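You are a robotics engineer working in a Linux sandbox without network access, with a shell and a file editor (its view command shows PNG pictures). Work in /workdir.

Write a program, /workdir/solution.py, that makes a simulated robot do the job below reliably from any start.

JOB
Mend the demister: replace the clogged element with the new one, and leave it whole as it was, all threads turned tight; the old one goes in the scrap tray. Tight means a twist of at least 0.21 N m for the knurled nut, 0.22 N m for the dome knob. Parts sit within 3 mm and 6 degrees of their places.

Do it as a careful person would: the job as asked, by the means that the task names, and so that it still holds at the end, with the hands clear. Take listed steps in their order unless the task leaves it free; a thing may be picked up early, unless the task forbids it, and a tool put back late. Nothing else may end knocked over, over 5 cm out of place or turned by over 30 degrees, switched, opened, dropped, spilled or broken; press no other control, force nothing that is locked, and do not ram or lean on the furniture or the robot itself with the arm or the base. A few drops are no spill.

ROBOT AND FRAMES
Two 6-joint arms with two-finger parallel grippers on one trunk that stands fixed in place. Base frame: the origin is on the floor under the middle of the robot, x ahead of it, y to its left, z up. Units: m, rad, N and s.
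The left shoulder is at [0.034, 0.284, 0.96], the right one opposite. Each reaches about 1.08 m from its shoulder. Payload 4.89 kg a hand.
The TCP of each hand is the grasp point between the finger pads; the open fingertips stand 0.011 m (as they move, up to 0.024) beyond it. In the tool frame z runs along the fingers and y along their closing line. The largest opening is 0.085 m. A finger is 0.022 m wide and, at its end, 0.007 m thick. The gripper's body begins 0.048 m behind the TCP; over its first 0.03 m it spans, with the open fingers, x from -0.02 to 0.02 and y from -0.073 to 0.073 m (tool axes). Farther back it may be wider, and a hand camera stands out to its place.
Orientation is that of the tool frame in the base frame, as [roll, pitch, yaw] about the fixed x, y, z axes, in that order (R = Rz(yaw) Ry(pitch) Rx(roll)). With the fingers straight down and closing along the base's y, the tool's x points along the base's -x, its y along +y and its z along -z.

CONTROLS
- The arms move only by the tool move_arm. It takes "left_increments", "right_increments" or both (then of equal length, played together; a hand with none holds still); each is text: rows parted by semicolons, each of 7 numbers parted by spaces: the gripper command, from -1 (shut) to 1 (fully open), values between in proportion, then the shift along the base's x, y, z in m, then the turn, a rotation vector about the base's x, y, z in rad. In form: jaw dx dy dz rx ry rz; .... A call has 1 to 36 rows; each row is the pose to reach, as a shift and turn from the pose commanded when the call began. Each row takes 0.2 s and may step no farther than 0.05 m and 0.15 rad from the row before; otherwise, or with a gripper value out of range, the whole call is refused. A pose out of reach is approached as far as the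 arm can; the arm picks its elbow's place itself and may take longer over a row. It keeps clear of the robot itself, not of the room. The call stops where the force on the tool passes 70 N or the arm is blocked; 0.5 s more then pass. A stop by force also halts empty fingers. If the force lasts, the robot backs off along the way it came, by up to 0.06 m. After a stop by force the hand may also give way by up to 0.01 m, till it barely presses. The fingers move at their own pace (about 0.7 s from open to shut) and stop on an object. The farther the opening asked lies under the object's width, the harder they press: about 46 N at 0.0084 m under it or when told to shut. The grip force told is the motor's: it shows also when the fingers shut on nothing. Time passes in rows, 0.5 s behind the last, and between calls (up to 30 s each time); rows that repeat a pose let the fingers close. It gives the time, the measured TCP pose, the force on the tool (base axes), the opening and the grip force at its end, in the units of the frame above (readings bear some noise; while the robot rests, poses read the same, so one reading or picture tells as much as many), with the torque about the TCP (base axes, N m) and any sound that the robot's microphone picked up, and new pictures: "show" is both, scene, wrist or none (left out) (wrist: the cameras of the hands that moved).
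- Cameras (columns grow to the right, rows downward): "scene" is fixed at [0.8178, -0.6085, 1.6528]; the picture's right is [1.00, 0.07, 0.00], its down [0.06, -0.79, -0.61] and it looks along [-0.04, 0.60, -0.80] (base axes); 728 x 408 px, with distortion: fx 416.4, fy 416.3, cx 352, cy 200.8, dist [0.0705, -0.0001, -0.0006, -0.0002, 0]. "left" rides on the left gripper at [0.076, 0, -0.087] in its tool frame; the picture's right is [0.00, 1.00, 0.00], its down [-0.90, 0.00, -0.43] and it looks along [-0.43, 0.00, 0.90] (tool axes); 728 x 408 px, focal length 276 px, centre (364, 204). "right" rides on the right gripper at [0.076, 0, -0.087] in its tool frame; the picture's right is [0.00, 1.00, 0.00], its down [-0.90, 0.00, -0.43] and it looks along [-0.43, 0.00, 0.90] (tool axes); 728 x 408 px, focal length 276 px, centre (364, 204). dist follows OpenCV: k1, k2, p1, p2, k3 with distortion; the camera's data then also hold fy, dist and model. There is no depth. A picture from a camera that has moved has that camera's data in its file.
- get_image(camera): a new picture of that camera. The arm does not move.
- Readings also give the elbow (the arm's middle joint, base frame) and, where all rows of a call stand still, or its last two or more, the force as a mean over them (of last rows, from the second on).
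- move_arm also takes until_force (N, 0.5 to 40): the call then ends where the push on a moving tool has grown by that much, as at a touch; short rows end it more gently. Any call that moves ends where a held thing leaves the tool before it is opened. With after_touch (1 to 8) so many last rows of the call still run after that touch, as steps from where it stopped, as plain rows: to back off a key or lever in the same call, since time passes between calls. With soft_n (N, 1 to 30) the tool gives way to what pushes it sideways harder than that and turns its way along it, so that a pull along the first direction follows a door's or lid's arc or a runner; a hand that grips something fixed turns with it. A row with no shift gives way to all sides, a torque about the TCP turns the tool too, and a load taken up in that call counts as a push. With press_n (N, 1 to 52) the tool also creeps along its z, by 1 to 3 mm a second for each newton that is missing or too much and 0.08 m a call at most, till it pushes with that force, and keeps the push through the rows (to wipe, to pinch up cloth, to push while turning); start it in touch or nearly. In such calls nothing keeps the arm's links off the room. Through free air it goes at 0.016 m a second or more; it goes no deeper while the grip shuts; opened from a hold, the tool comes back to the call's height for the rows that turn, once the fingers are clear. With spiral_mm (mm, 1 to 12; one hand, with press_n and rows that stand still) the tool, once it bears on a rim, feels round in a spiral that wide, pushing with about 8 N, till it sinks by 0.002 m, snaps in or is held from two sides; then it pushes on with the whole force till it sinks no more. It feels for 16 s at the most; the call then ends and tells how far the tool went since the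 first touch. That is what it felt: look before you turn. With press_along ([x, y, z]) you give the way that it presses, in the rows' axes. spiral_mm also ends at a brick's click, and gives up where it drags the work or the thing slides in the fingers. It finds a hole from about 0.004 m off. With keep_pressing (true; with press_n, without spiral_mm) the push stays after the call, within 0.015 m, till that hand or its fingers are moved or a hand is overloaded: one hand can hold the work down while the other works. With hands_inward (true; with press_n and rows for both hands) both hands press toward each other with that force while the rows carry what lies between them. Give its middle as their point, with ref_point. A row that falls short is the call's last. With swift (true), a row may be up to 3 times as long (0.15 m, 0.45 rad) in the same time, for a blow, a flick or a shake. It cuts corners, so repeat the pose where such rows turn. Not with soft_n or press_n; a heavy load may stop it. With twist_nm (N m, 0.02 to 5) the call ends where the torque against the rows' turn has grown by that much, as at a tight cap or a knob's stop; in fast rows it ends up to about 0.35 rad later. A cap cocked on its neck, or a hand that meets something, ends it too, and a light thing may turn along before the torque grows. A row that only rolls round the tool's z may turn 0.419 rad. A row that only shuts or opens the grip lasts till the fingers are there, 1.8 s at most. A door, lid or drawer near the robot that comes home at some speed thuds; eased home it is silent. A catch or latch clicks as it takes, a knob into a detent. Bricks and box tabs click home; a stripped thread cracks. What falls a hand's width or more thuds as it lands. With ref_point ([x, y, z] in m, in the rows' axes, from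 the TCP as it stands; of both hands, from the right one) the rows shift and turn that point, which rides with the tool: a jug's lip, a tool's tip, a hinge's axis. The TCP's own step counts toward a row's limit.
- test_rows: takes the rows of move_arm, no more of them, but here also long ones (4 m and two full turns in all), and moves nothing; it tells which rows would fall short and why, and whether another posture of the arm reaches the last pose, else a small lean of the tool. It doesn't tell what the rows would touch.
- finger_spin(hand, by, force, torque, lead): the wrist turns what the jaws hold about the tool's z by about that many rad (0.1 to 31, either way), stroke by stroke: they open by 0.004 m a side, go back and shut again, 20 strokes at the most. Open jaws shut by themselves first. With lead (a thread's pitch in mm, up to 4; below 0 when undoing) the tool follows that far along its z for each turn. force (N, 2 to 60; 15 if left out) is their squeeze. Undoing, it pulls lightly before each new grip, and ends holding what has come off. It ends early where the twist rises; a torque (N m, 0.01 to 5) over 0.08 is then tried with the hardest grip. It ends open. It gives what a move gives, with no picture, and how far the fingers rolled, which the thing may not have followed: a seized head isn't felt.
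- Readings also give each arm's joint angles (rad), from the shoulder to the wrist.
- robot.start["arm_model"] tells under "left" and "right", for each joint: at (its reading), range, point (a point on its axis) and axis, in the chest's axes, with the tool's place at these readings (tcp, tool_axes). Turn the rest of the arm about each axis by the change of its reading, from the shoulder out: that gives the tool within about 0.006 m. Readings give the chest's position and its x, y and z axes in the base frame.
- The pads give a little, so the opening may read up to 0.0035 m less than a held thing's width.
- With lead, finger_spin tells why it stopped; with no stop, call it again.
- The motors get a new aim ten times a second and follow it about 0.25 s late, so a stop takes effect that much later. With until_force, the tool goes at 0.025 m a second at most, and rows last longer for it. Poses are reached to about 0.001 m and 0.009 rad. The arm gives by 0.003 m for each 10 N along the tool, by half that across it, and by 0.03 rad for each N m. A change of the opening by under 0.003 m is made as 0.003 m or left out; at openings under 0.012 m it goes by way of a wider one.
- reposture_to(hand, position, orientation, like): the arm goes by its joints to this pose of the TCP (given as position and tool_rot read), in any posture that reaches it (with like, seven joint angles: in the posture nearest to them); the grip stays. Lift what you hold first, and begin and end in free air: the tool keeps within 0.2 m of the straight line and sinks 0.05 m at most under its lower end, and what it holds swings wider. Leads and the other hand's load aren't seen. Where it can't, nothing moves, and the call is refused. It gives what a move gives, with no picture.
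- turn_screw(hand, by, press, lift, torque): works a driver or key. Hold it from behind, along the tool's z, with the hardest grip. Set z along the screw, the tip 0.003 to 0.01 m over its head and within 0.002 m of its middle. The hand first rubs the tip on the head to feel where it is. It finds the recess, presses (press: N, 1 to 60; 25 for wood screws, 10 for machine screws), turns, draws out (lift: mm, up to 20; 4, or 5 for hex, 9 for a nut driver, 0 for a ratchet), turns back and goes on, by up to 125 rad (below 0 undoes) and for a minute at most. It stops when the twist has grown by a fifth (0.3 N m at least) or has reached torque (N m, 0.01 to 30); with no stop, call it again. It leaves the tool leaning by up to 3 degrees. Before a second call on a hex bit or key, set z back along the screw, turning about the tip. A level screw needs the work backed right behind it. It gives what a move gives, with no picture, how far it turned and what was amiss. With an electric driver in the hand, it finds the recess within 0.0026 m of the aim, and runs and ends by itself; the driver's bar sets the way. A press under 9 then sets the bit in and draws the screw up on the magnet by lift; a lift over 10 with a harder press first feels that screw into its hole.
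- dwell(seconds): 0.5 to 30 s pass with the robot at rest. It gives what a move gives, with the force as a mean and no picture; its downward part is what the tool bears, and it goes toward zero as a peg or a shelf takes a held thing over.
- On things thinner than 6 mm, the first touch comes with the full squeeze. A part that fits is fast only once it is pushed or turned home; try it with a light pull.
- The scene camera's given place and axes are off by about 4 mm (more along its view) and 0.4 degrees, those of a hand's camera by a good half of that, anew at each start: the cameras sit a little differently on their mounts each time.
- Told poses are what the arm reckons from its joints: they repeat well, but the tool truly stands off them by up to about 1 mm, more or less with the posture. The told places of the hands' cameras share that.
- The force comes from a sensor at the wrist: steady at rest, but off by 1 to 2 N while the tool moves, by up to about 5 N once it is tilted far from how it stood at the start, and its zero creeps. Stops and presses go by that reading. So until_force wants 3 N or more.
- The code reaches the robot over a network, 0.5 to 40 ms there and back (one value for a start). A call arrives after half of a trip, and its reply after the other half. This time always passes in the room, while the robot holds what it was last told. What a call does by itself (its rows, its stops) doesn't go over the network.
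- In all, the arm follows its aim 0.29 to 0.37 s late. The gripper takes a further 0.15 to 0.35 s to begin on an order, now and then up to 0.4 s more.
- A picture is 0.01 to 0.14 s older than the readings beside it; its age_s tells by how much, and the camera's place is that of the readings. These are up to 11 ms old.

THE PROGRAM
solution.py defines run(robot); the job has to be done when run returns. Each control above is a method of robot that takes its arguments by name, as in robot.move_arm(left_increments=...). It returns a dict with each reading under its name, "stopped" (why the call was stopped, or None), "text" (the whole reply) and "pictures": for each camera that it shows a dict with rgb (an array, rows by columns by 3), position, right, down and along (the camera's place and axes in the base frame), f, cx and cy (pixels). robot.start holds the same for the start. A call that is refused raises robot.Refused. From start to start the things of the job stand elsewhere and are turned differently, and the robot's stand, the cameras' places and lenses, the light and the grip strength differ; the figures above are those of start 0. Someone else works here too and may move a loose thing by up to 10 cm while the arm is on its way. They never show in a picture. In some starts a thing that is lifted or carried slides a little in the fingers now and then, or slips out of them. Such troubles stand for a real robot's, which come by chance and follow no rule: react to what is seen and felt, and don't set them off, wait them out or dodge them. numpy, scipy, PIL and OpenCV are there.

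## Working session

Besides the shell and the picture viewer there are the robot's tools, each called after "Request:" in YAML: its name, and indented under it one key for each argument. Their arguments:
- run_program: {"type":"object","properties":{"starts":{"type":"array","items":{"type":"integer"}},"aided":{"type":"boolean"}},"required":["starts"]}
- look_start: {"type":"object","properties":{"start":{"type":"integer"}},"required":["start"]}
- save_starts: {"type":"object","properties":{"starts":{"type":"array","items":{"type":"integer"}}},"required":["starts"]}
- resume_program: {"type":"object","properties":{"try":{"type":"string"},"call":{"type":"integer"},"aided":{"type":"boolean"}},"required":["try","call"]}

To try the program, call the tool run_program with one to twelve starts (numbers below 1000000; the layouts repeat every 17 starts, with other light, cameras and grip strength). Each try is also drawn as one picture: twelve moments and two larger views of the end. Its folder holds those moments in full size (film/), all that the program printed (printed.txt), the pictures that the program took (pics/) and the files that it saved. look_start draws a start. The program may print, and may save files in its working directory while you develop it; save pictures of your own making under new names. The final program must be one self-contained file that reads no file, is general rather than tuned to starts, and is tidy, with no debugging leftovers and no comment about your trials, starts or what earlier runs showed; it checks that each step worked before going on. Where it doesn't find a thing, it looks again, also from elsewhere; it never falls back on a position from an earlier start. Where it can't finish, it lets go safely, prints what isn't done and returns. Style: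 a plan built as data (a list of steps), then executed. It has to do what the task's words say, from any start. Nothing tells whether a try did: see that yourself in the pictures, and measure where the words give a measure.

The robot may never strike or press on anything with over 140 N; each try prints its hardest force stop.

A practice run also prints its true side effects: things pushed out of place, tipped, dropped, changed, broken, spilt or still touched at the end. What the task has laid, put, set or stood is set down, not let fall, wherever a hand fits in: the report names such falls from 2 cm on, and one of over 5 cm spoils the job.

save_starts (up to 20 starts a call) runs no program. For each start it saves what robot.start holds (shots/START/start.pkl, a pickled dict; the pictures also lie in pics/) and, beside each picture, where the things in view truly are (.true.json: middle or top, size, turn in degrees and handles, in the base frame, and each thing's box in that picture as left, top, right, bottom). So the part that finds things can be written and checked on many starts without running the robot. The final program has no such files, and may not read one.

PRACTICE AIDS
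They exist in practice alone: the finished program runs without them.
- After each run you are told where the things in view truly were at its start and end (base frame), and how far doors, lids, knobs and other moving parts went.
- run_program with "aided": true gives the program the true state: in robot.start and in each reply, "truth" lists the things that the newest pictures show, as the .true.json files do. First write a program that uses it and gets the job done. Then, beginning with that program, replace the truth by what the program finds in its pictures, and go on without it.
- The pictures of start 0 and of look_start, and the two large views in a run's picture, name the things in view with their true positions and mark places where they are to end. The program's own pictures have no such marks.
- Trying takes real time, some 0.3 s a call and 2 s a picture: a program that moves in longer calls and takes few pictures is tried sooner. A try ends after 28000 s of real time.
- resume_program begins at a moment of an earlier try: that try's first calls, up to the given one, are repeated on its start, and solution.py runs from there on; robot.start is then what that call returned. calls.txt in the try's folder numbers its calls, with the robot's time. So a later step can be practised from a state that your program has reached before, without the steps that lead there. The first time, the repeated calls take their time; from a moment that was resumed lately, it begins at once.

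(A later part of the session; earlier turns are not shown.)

Request:
run_program:
  starts: [148,149,150,151,152,153,154,155,156,157,158,159]
  aided: false

```text
start 148: the program ran to its end; ended at 741 s after 373 calls; force stops 0; side effects: none; picture: runs/024_start148/film.png
truly, at the start (base frame, m): element middle [0.678, -0.164, 0.762], turned 49.0 degrees; filter dome middle [0.799, -0.12, 0.818], turned -45.0 degrees; dome knob middle [0.799, -0.12, 0.878], turned -45.0 degrees; scrap tray top [1.013, -0.297, 0.744], turned -64.0 degrees; fire hose cabinet right door middle [0.569, 0.491, 1.1], turned to 0.0 degrees (shut 0.0, open 100.0)
truly, at the end (base frame, m): element middle [0.799, -0.121, 0.79], turned 49.0 degrees; filter dome middle [0.798, -0.121, 0.818], turned -44.0 degrees; dome knob middle [0.799, -0.12, 0.878], turned 11.0 degrees; clogged element middle [1.015, -0.296, 0.766], turned -55.0 degrees; scrap tray top [1.013, -0.297, 0.744], turned -64.0 degrees; fire hose cabinet right door middle [0.569, 0.491, 1.1], turned to 0.0 degrees (shut 0.0, open 100.0)
truly, parts that move: fire hose cabinet right door turns from 0 (shut) to 100 (open) degrees: 0 at the start, 0 to 0 on the way, 0 at the end; blue mailer left inner wall turns from 90 (shut) to 0 (open) degrees: 0 at the start, 0 to 0 on the way, 0 at the end; blue mailer left wall top turns from 90 (shut) to 0 (open) degrees: 0 at the start, 0 to 0 on the way, 0 at the end; blue mailer left outer wall turns from 90 (shut) to 0 (open) degrees: -0 at the start, -0 to -0 on the way, -0 at the end
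Done: draw the left arm back.
Done: find the demister.
Done: measure the demister.
Done: align the scene camera.
Done: find the new element.
Done: find the scrap tray and free room.
Done: unscrew the dome knob.
Done: lift the dome off.
The knurled nut slipped out of the fingers; fetching it again.
Done: unscrew the knurled nut.
Done: lift the clamp plate off.
Done: put the clogged element in the scrap tray.
Done: fit the new element.
Done: fit the clamp plate.
Done: screw the knurled nut tight.
Done: fit the dome.
Done: screw the dome knob tight.
Done: stand clear.

start 149: the program ran to its end; ended at 718 s after 346 calls; force stops 0; side effects: none; picture: runs/024_start149/film.png
truly, at the start (base frame, m): element middle [0.896, -0.037, 0.762], turned -156.0 degrees; filter dome middle [0.764, -0.085, 0.818], turned -45.0 degrees; dome knob middle [0.764, -0.085, 0.878], turned -45.0 degrees; scrap tray top [0.929, -0.245, 0.744], turned 77.0 degrees; fire hose cabinet right door middle [0.533, 0.526, 1.1], turned to 0.0 degrees (shut 0.0, open 100.0)
truly, at the end (base frame, m): element middle [0.763, -0.086, 0.79], turned -170.0 degrees; filter dome middle [0.765, -0.085, 0.818], turned -46.0 degrees; dome knob middle [0.764, -0.085, 0.878], turned -59.0 degrees; clogged element middle [0.928, -0.245, 0.766], turned -45.0 degrees; scrap tray top [0.929, -0.245, 0.744], turned 77.0 degrees; fire hose cabinet right door middle [0.533, 0.526, 1.1], turned to 0.0 degrees (shut 0.0, open 100.0); scrap tray middle [0.929, -0.245, 0.755], turned 77.0 degrees
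truly, parts that move: fire hose cabinet right door turns from 0 (shut) to 100 (open) degrees: 0 at the start, 0 to 0 on the way, 0 at the end; blue mailer left inner wall turns from 90 (shut) to 0 (open) degrees: 0 at the start, 0 to 0 on the way, 0 at the end
Done: draw the left arm back.
Done: find the demister.
Done: measure the demister.
Done: align the scene camera.
Done: find the new element.
Done: find the scrap tray and free room.
Done: unscrew the dome knob.
Done: lift the dome off.
Done: unscrew the knurled nut.
Done: lift the clamp plate off.
Done: put the clogged element in the scrap tray.
Done: fit the new element.
Done: fit the clamp plate.
Done: screw the knurled nut tight.
Done: fit the dome.
Done: screw the dome knob tight.
Done: stand clear.

start 150: the program ran to its end; ended at 769 s after 353 calls; force stops 0; side effects: none; picture: runs/024_start150/film.png
truly, at the start (base frame, m): element middle [0.737, -0.256, 0.762], turned -48.0 degrees; filter dome middle [0.764, -0.085, 0.818], turned -45.0 degrees; dome knob middle [0.764, -0.085, 0.878], turned -45.0 degrees; scrap tray top [1.016, -0.3, 0.744], turned -8.0 degrees; fire hose cabinet right door middle [0.533, 0.526, 1.1], turned to 0.0 degrees (shut 0.0, open 100.0)
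truly, at the end (base frame, m): element middle [0.763, -0.085, 0.79], turned -34.0 degrees; filter dome middle [0.765, -0.085, 0.818], turned -45.0 degrees; dome knob middle [0.764, -0.085, 0.878], turned -15.0 degrees; clogged element middle [1.017, -0.301, 0.766], turned -5.0 degrees; scrap tray top [1.017, -0.3, 0.744], turned -8.0 degrees; fire hose cabinet right door middle [0.533, 0.526, 1.1], turned to 0.0 degrees (shut 0.0, open 100.0)
truly, parts that move: fire hose cabinet right door turns from 0 (shut) to 100 (open) degrees: 0 at the start, 0 to 0 on the way, 0 at the end; blue mailer left inner wall turns from 90 (shut) to 0 (open) degrees: 0 at the start, 0 to 0 on the way, 0 at the end; blue mailer left wall top turns from 90 (shut) to 0 (open) degrees: 0 at the start, 0 to 0 on the way, 0 at the end; blue mailer left outer wall turns from 90 (shut) to 0 (open) degrees: -0 at the start, -0 to -0 on the way, -0 at the end; blue mailer left back ear turns from 90 (shut) to 0 (open) degrees: 0 at the start, 0 to 0 on the way, 0 at the end; blue mailer left front ear turns from 90 (shut) to 0 (open) degrees: -0 at the start, -0 to -0 on the way, -0 at the end
Done: draw the left arm back.
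Done: find the demister.
Done: measure the demister.
Done: align the scene camera.
Done: find the new element.
Done: find the scrap tray and free room.
Done: unscrew the dome knob.
Done: lift the dome off.
Done: unscrew the knurled nut.
Done: lift the clamp plate off.
Done: put the clogged element in the scrap tray.
Done: fit the new element.
Done: fit the clamp plate.
Done: screw the knurled nut tight.
Done: fit the dome.
Done: screw the dome knob tight.
Done: stand clear.

start 151: the program ran to its end; ended at 801 s after 390 calls; force stops 0; side effects: none; picture: runs/024_start151/film.png
truly, at the start (base frame, m): element middle [0.811, -0.348, 0.762], turned -167.0 degrees; filter dome middle [0.728, -0.191, 0.818], turned -45.0 degrees; dome knob middle [0.728, -0.191, 0.878], turned -45.0 degrees; scrap tray top [0.958, -0.411, 0.744], turned -62.0 degrees; fire hose cabinet right door middle [0.498, 0.42, 1.1], turned to 0.0 degrees (shut 0.0, open 100.0)
truly, at the end (base frame, m): element middle [0.728, -0.191, 0.79], turned -151.0 degrees; filter dome middle [0.729, -0.192, 0.818], turned -41.0 degrees; dome knob middle [0.728, -0.191, 0.878], turned -164.0 degrees; clogged element middle [0.959, -0.411, 0.766], turned -58.0 degrees; scrap tray top [0.958, -0.411, 0.744], turned -62.0 degrees; fire hose cabinet right door middle [0.498, 0.42, 1.1], turned to 0.0 degrees (shut 0.0, open 100.0)
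truly, parts that move: fire hose cabinet right door turns from 0 (shut) to 100 (open) degrees: 0 at the start, 0 to 0 on the way, 0 at the end; blue mailer left inner wall turns from 90 (shut) to 0 (open) degrees: 0 at the start, 0 to 0 on the way, 0 at the end; blue mailer left wall top turns from 90 (shut) to 0 (open) degrees: 0 at the start, 0 to 0 on the way, 0 at the end; blue mailer left outer wall turns from 90 (shut) to 0 (open) degrees: -0 at the start, -0 to -0 on the way, -0 at the end; blue mailer left front ear turns from 90 (shut) to 0 (open) degrees: -0 at the start, -0 to -0 on the way, -0 at the end
Done: draw the left arm back.
Done: find the demister.
Done: measure the demister.
Done: align the scene camera.
Done: find the new element.
Done: find the scrap tray and free room.
Done: unscrew the dome knob.
The dome slipped out of the fingers; fetching it again.
The dome slipped out of the fingers; fetching it again.
Done: lift the dome off.
Done: unscrew the knurled nut.
Done: lift the clamp plate off.
Done: put the clogged element in the scrap tray.
Done: fit the new element.
Done: fit the clamp plate.
Done: screw the knurled nut tight.
The dome slipped out of the fingers; fetching it again.
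Done: fit the dome.
Done: screw the dome knob tight.
Done: stand clear.

start 152: the program ran to its end; ended at 714 s after 349 calls; force stops 0; side effects: none; picture: runs/024_start152/film.png
truly, at the start (base frame, m): element middle [0.83, -0.208, 0.762], turned 17.0 degrees; filter dome middle [0.799, -0.049, 0.818], turned -45.0 degrees; dome knob middle [0.799, -0.049, 0.878], turned -45.0 degrees; scrap tray top [0.999, -0.286, 0.744], turned -27.0 degrees; fire hose cabinet right door middle [0.568, 0.561, 1.1], turned to 0.0 degrees (shut 0.0, open 100.0)
truly, at the end (base frame, m): element middle [0.799, -0.05, 0.79], turned 25.0 degrees; filter dome middle [0.799, -0.05, 0.818], turned -52.0 degrees; dome knob middle [0.799, -0.049, 0.878], turned -12.0 degrees; clogged element middle [0.998, -0.283, 0.766], turned -29.0 degrees; scrap tray top [0.999, -0.286, 0.744], turned -27.0 degrees; fire hose cabinet right door middle [0.568, 0.561, 1.1], turned to 0.0 degrees (shut 0.0, open 100.0)
truly, parts that move: fire hose cabinet right door turns from 0 (shut) to 100 (open) degrees: 0 at the start, 0 to 0 on the way, 0 at the end; blue mailer left inner wall turns from 90 (shut) to 0 (open) degrees: 0 at the start, 0 to 0 on the way, 0 at the end; blue mailer left wall top turns from 90 (shut) to 0 (open) degrees: 0 at the start, 0 to 0 on the way, 0 at the end; blue mailer left outer wall turns from 90 (shut) to 0 (open) degrees: -0 at the start, -0 to -0 on the way, -0 at the end; blue mailer left back ear turns from 90 (shut) to 0 (open) degrees: 0 at the start, 0 to 0 on the way, 0 at the end; blue mailer left front ear turns from 90 (shut) to 0 (open) degrees: -0 at the start, -0 to -0 on the way, -0 at the end
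Done: draw the left arm back.
Done: find the demister.
Done: measure the demister.
Done: align the scene camera.
Done: find the new element.
Done: find the scrap tray and free room.
Done: unscrew the dome knob.
Done: lift the dome off.
Done: unscrew the knurled nut.
Done: lift the clamp plate off.
Done: put the clogged element in the scrap tray.
Done: fit the new element.
Done: fit the clamp plate.
Done: screw the knurled nut tight.
Done: fit the dome.
Done: screw the dome knob tight.
Done: stand clear.

start 153: the program ran to its end; ended at 735 s after 350 calls; force stops 0; side effects: none; picture: runs/024_start153/film.png
truly, at the start (base frame, m): element middle [0.864, -0.068, 0.762], turned 41.0 degrees; filter dome middle [0.764, -0.085, 0.818], turned -45.0 degrees; dome knob middle [0.764, -0.085, 0.878], turned -45.0 degrees; scrap tray top [0.874, -0.232, 0.744], turned -60.0 degrees; fire hose cabinet right door middle [0.533, 0.526, 1.1], turned to 0.0 degrees (shut 0.0, open 100.0)
truly, at the end (base frame, m): element middle [0.764, -0.085, 0.79], turned 26.0 degrees; filter dome middle [0.765, -0.084, 0.818], turned -45.0 degrees; dome knob middle [0.764, -0.085, 0.878], turned -7.0 degrees; clogged element middle [0.875, -0.234, 0.766], turned -93.0 degrees; scrap tray top [0.874, -0.232, 0.744], turned -60.0 degrees; fire hose cabinet right door middle [0.533, 0.526, 1.1], turned to 0.0 degrees (shut 0.0, open 100.0); scrap tray middle [0.874, -0.232, 0.755], turned -60.0 degrees
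truly, parts that move: fire hose cabinet right door turns from 0 (shut) to 100 (open) degrees: 0 at the start, 0 to 0 on the way, 0 at the end
Done: draw the left arm back.
Done: find the demister.
Done: measure the demister.
Done: align the scene camera.
Done: find the new element.
Done: find the scrap tray and free room.
Done: unscrew the dome knob.
Done: lift the dome off.
Done: unscrew the knurled nut.
Done: lift the clamp plate off.
Done: put the clogged element in the scrap tray.
Done: fit the new element.
Done: fit the clamp plate.
Done: screw the knurled nut tight.
Done: fit the dome.
Done: screw the dome knob tight.
Done: stand clear.

start 154: the program ran to its end; ended at 763 s after 352 calls; force stops 0; side effects: none; picture: runs/024_start154/film.png
truly, at the start (base frame, m): element middle [0.742, -0.385, 0.762], turned -164.0 degrees; filter dome middle [0.728, -0.191, 0.818], turned -45.0 degrees; dome knob middle [0.728, -0.191, 0.878], turned -45.0 degrees; scrap tray top [0.947, -0.336, 0.744], turned -63.0 degrees; fire hose cabinet right door middle [0.498, 0.42, 1.1], turned to 0.0 degrees (shut 0.0, open 100.0)
truly, at the end (base frame, m): element middle [0.728, -0.192, 0.79], turned -142.0 degrees; filter dome middle [0.727, -0.191, 0.818], turned -45.0 degrees; dome knob middle [0.728, -0.191, 0.878], turned -77.0 degrees; clogged element middle [0.945, -0.335, 0.766], turned -83.0 degrees; scrap tray top [0.947, -0.336, 0.744], turned -63.0 degrees; fire hose cabinet right door middle [0.498, 0.42, 1.1], turned to 0.0 degrees (shut 0.0, open 100.0)
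truly, parts that move: fire hose cabinet right door turns from 0 (shut) to 100 (open) degrees: 0 at the start, 0 to 0 on the way, 0 at the end; blue mailer left inner wall turns from 90 (shut) to 0 (open) degrees: 0 at the start, 0 to 0 on the way, 0 at the end; blue mailer left wall top turns from 90 (shut) to 0 (open) degrees: 0 at the start, 0 to 0 on the way, 0 at the end
Done: draw the left arm back.
Done: find the demister.
Done: measure the demister.
Done: align the scene camera.
Done: find the new element.
Done: find the scrap tray and free room.
Done: unscrew the dome knob.
Done: lift the dome off.
Done: unscrew the knurled nut.
Done: lift the clamp plate off.
Done: put the clogged element in the scrap tray.
Done: fit the new element.
Done: fit the clamp plate.
Done: screw the knurled nut tight.
Done: fit the dome.
Done: screw the dome knob tight.
Done: stand clear.

start 155: the program ran to its end; ended at 723 s after 350 calls; force stops 0; side effects: none; picture: runs/024_start155/film.png
truly, at the start (base frame, m): element middle [0.755, -0.217, 0.762], turned 129.0 degrees; filter dome middle [0.764, -0.085, 0.818], turned -45.0 degrees; dome knob middle [0.764, -0.085, 0.878], turned -45.0 degrees; scrap tray top [0.955, -0.123, 0.744], turned -59.0 degrees; fire hose cabinet right door middle [0.533, 0.526, 1.1], turned to 0.0 degrees (shut 0.0, open 100.0)
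truly, at the end (base frame, m): element middle [0.763, -0.084, 0.79], turned 112.0 degrees; filter dome middle [0.763, -0.085, 0.818], turned -45.0 degrees; dome knob middle [0.764, -0.085, 0.878], turned -26.0 degrees; clogged element middle [0.951, -0.123, 0.766], turned -4.0 degrees; scrap tray top [0.955, -0.123, 0.744], turned -59.0 degrees; fire hose cabinet right door middle [0.533, 0.526, 1.1], turned to 0.0 degrees (shut 0.0, open 100.0); scrap tray middle [0.955, -0.123, 0.755], turned -59.0 degrees
truly, parts that move: fire hose cabinet right door turns from 0 (shut) to 100 (open) degrees: 0 at the start, 0 to 0 on the way, 0 at the end; blue mailer left inner wall turns from 90 (shut) to 0 (open) degrees: 0 at the start, 0 to 0 on the way, 0 at the end
Done: draw the left arm back.
Done: find the demister.
Done: measure the demister.
Done: align the scene camera.
Done: find the new element.
Done: find the scrap tray and free room.
Done: unscrew the dome knob.
Done: lift the dome off.
Done: unscrew the knurled nut.
Done: lift the clamp plate off.
Done: put the clogged element in the scrap tray.
Done: fit the new element.
Done: fit the clamp plate.
Done: screw the knurled nut tight.
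Done: fit the dome.
Done: screw the dome knob tight.
Done: stand clear.

start 156: the program ran to its end; ended at 764 s after 354 calls; force stops 0; side effects: none; picture: runs/024_start156/film.png
truly, at the start (base frame, m): element middle [0.813, -0.215, 0.762], turned 21.0 degrees; filter dome middle [0.764, -0.085, 0.818], turned -45.0 degrees; dome knob middle [0.764, -0.085, 0.878], turned -45.0 degrees; scrap tray top [0.926, -0.364, 0.744], turned -38.0 degrees; fire hose cabinet right door middle [0.533, 0.526, 1.1], turned to 0.0 degrees (shut 0.0, open 100.0)
truly, at the end (base frame, m): element middle [0.763, -0.085, 0.79], turned -6.0 degrees; filter dome middle [0.763, -0.085, 0.818], turned -43.0 degrees; dome knob middle [0.764, -0.085, 0.878], turned -6.0 degrees; clogged element middle [0.926, -0.363, 0.766], turned -33.0 degrees; scrap tray top [0.926, -0.364, 0.744], turned -38.0 degrees; fire hose cabinet right door middle [0.533, 0.526, 1.1], turned to 0.0 degrees (shut 0.0, open 100.0)
truly, parts that move: fire hose cabinet right door turns from 0 (shut) to 100 (open) degrees: 0 at the start, 0 to 0 on the way, 0 at the end; blue mailer left inner wall turns from 90 (shut) to 0 (open) degrees: 0 at the start, 0 to 0 on the way, 0 at the end; blue mailer left wall top turns from 90 (shut) to 0 (open) degrees: 0 at the start, 0 to 0 on the way, 0 at the end; blue mailer left outer wall turns from 90 (shut) to 0 (open) degrees: -0 at the start, -0 to -0 on the way, -0 at the end; blue mailer left front ear turns from 90 (shut) to 0 (open) degrees: -0 at the start, -0 to -0 on the way, -0 at the end
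Done: draw the left arm back.
Done: find the demister.
Done: measure the demister.
Done: align the scene camera.
Done: find the new element.
Done: find the scrap tray and free room.
Done: unscrew the dome knob.
Done: lift the dome off.
Done: unscrew the knurled nut.
Done: lift the clamp plate off.
Done: put the clogged element in the scrap tray.
Done: fit the new element.
Done: fit the clamp plate.
Done: screw the knurled nut tight.
Done: fit the dome.
Done: screw the dome knob tight.
Done: stand clear.

start 157: the program ran to its end; ended at 738 s after 350 calls; force stops 0; side effects: none; picture: runs/024_start157/film.png
truly, at the start (base frame, m): element middle [0.645, -0.217, 0.762], turned 14.0 degrees; filter dome middle [0.764, -0.156, 0.818], turned -45.0 degrees; dome knob middle [0.764, -0.156, 0.878], turned -45.0 degrees; scrap tray top [0.856, -0.298, 0.744], turned 117.0 degrees; scrap tray middle [0.856, -0.298, 0.755], turned 117.0 degrees; fire hose cabinet right door middle [0.533, 0.455, 1.1], turned to 0.0 degrees (shut 0.0, open 100.0)
truly, at the end (base frame, m): element middle [0.763, -0.156, 0.79], turned 14.0 degrees; filter dome middle [0.764, -0.155, 0.818], turned -49.0 degrees; dome knob middle [0.764, -0.156, 0.878], turned 11.0 degrees; clogged element middle [0.856, -0.296, 0.766], turned -88.0 degrees; scrap tray top [0.856, -0.298, 0.744], turned 117.0 degrees; fire hose cabinet right door middle [0.533, 0.455, 1.1], turned to 0.0 degrees (shut 0.0, open 100.0); scrap tray middle [0.856, -0.298, 0.755], turned 117.0 degrees; demister leaflet middle [1.005, -0.093, 0.873], turned -29.0 degrees
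truly, parts that move: fire hose cabinet right door turns from 0 (shut) to 100 (open) degrees: 0 at the start, 0 to 0 on the way, 0 at the end
Done: draw the left arm back.
Done: find the demister.
Done: measure the demister.
Done: align the scene camera.
Done: find the new element.
Done: find the scrap tray and free room.
Done: unscrew the dome knob.
Done: lift the dome off.
Done: unscrew the knurled nut.
Done: lift the clamp plate off.
Done: put the clogged element in the scrap tray.
Done: fit the new element.
Done: fit the clamp plate.
Done: screw the knurled nut tight.
Done: fit the dome.
Done: screw the dome knob tight.
Done: stand clear.

start 158: the program ran to its end; ended at 755 s after 354 calls; force stops 0; side effects: none; picture: runs/024_start158/film.png
truly, at the start (base frame, m): element middle [0.657, -0.131, 0.762], turned -56.0 degrees; filter dome middle [0.764, -0.085, 0.818], turned -45.0 degrees; dome knob middle [0.764, -0.085, 0.878], turned -45.0 degrees; scrap tray top [1.0, -0.226, 0.744], turned 123.0 degrees; fire hose cabinet right door middle [0.533, 0.526, 1.1], turned to 0.0 degrees (shut 0.0, open 100.0)
truly, at the end (base frame, m): element middle [0.763, -0.085, 0.79], turned -71.0 degrees; filter dome middle [0.763, -0.085, 0.818], turned -45.0 degrees; dome knob middle [0.764, -0.085, 0.878], turned -128.0 degrees; clogged element middle [0.999, -0.225, 0.766], turned -96.0 degrees; scrap tray top [1.0, -0.226, 0.744], turned 123.0 degrees; fire hose cabinet right door middle [0.533, 0.526, 1.1], turned to 0.0 degrees (shut 0.0, open 100.0)
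truly, parts that move: fire hose cabinet right door turns from 0 (shut) to 100 (open) degrees: 0 at the start, 0 to 0 on the way, 0 at the end; blue mailer left inner wall turns from 90 (shut) to 0 (open) degrees: 0 at the start, 0 to 0 on the way, 0 at the end; blue mailer left wall top turns from 90 (shut) to 0 (open) degrees: 0 at the start, 0 to 0 on the way, 0 at the end
Done: draw the left arm back.
Done: find the demister.
Done: measure the demister.
Done: align the scene camera.
Done: find the new element.
Done: find the scrap tray and free room.
Done: unscrew the dome knob.
Done: lift the dome off.
Done: unscrew the knurled nut.
Done: lift the clamp plate off.
Done: put the clogged element in the scrap tray.
Done: fit the new element.
Done: fit the clamp plate.
Done: screw the knurled nut tight.
Done: fit the dome.
Done: screw the dome knob tight.
Done: stand clear.

start 159: the program ran to its end; ended at 765 s after 353 calls; force stops 0; side effects: none; picture: runs/024_start159/film.png
truly, at the start (base frame, m): element middle [0.681, -0.219, 0.762], turned 123.0 degrees; filter dome middle [0.728, -0.12, 0.818], turned -45.0 degrees; dome knob middle [0.728, -0.12, 0.878], turned -45.0 degrees; scrap tray top [0.925, -0.356, 0.744], turned -15.0 degrees; fire hose cabinet right door middle [0.498, 0.491, 1.1], turned to 0.0 degrees (shut 0.0, open 100.0)
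truly, at the end (base frame, m): element middle [0.729, -0.121, 0.79], turned 93.0 degrees; filter dome middle [0.729, -0.121, 0.818], turned -45.0 degrees; dome knob middle [0.728, -0.12, 0.878], turned 80.0 degrees; clogged element middle [0.929, -0.361, 0.766], turned -22.0 degrees; scrap tray top [0.926, -0.356, 0.744], turned -15.0 degrees; fire hose cabinet right door middle [0.498, 0.491, 1.1], turned to 0.0 degrees (shut 0.0, open 100.0)
truly, parts that move: fire hose cabinet right door turns from 0 (shut) to 100 (open) degrees: 0 at the start, 0 to 0 on the way, 0 at the end; blue mailer left inner wall turns from 90 (shut) to 0 (open) degrees: 0 at the start, 0 to 0 on the way, 0 at the end; blue mailer left wall top turns from 90 (shut) to 0 (open) degrees: 0 at the start, 0 to 0 on the way, 0 at the end; blue mailer left outer wall turns from 90 (shut) to 0 (open) degrees: -0 at the start, -0 to -0 on the way, -0 at the end; blue mailer left back ear turns from 90 (shut) to 0 (open) degrees: 0 at the start, 0 to 0 on the way, 0 at the end; blue mailer left front ear turns from 90 (shut) to 0 (open) degrees: -0 at the start, -0 to -0 on the way, -0 at the end
Done: draw the left arm back.
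Done: find the demister.
Done: measure the demister.
Done: align the scene camera.
Done: find the new element.
Done: find the scrap tray and free room.
Done: unscrew the dome knob.
Done: lift the dome off.
Done: unscrew the knurled nut.
Done: lift the clamp plate off.
Done: put the clogged element in the scrap tray.
Done: fit the new element.
Done: fit the clamp plate.
Done: screw the knurled nut tight.
Done: fit the dome.
Done: screw the dome knob tight.
Done: stand clear.
```

View /workdir/runs/024_start151/film.png

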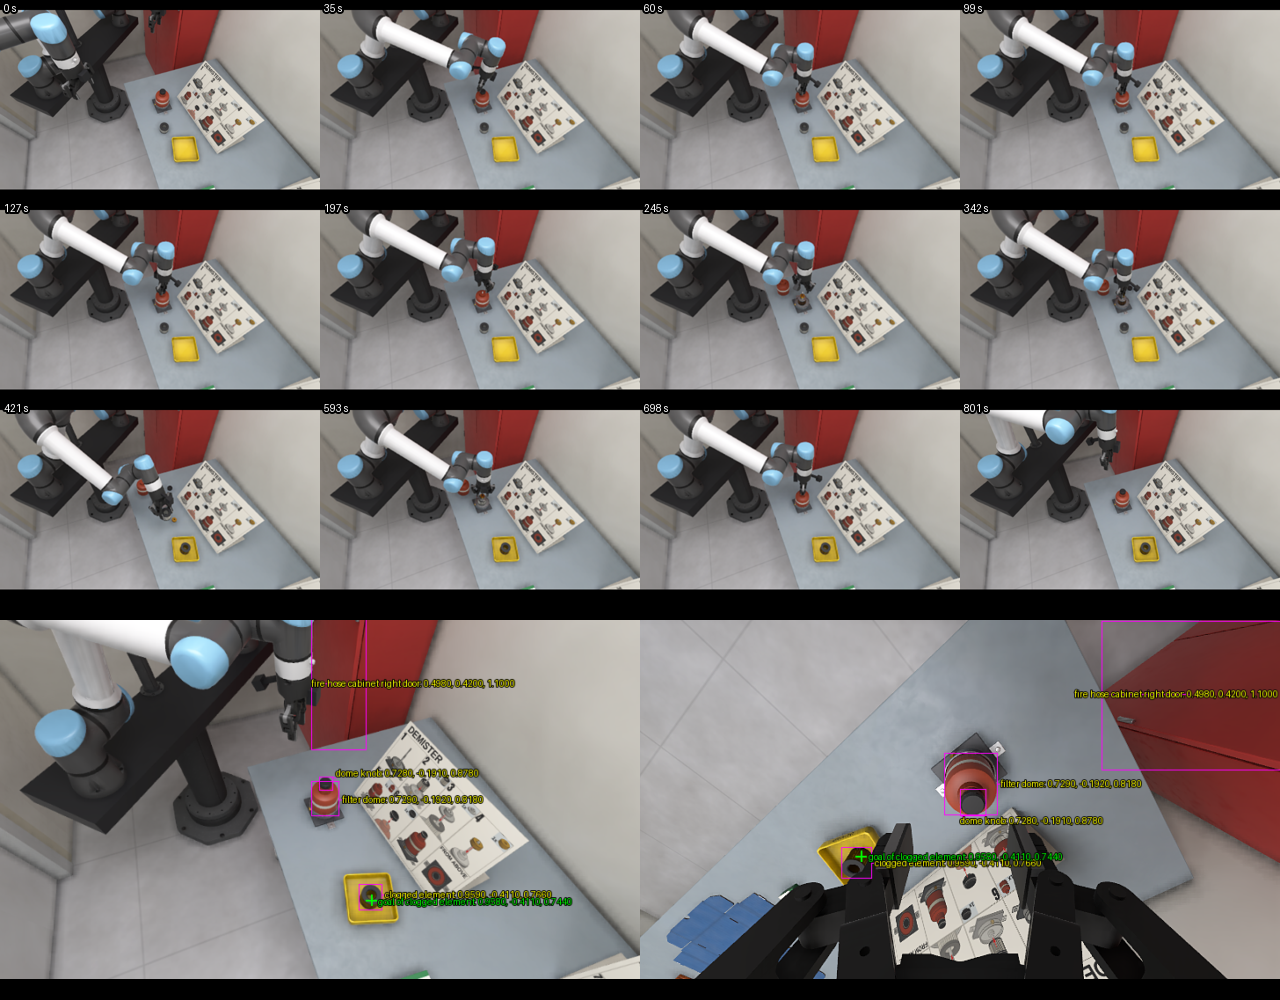

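```bash
cd /workdir; ls runs/024_start151 runs/024_start151/film; ls runs/024_start151/pics | tail -4; cmp solution.py runs/024_start151/solution.py && echo same; for d in runs/024_*; do echo $d $(grep -c finger_spin $d/calls.txt); done
```

```text
runs/024_start151:
calls.txt
film
film.png
pics
printed.txt
solution.py

runs/024_start151/film:
00_0s.png
01_35s.png
02_60s.png
03_99s.png
04_127s.png
05_197s.png
06_245s.png
07_342s.png
08_421s.png
09_593s.png
10_698s.png
11_801s.png
392_right.json
392_right.png
438_right.json
438_right.png
same
runs/024_start148 4
runs/024_start149 4
runs/024_start150 4
runs/024_start151 4
runs/024_start152 4
runs/024_start153 4
runs/024_start154 4
runs/024_start155 4
runs/024_start156 4
runs/024_start157 4
runs/024_start158 4
runs/024_start159 4
```

```bash
cd /workdir; python - <<'E'
import cv2,glob,numpy as np
ims=[]
for d in sorted(glob.glob('runs/024_*')):
    im=cv2.imread(sorted(glob.glob(d+'/film/11_*'))[0]); h,w=im.shape[:2]
    im=cv2.resize(im[int(h*.15):int(h*.95),int(w*.3):int(w*.85)],(400,326))
    cv2.putText(im,d[-3:],(5,22),0,0.7,(0,255,255),2); ims.append(im)
cv2.imwrite('pics/ends024.png',np.vstack([np.hstack(ims[i:i+4]) for i in (0,4,8)]))
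E
```

```text
(no output)
```

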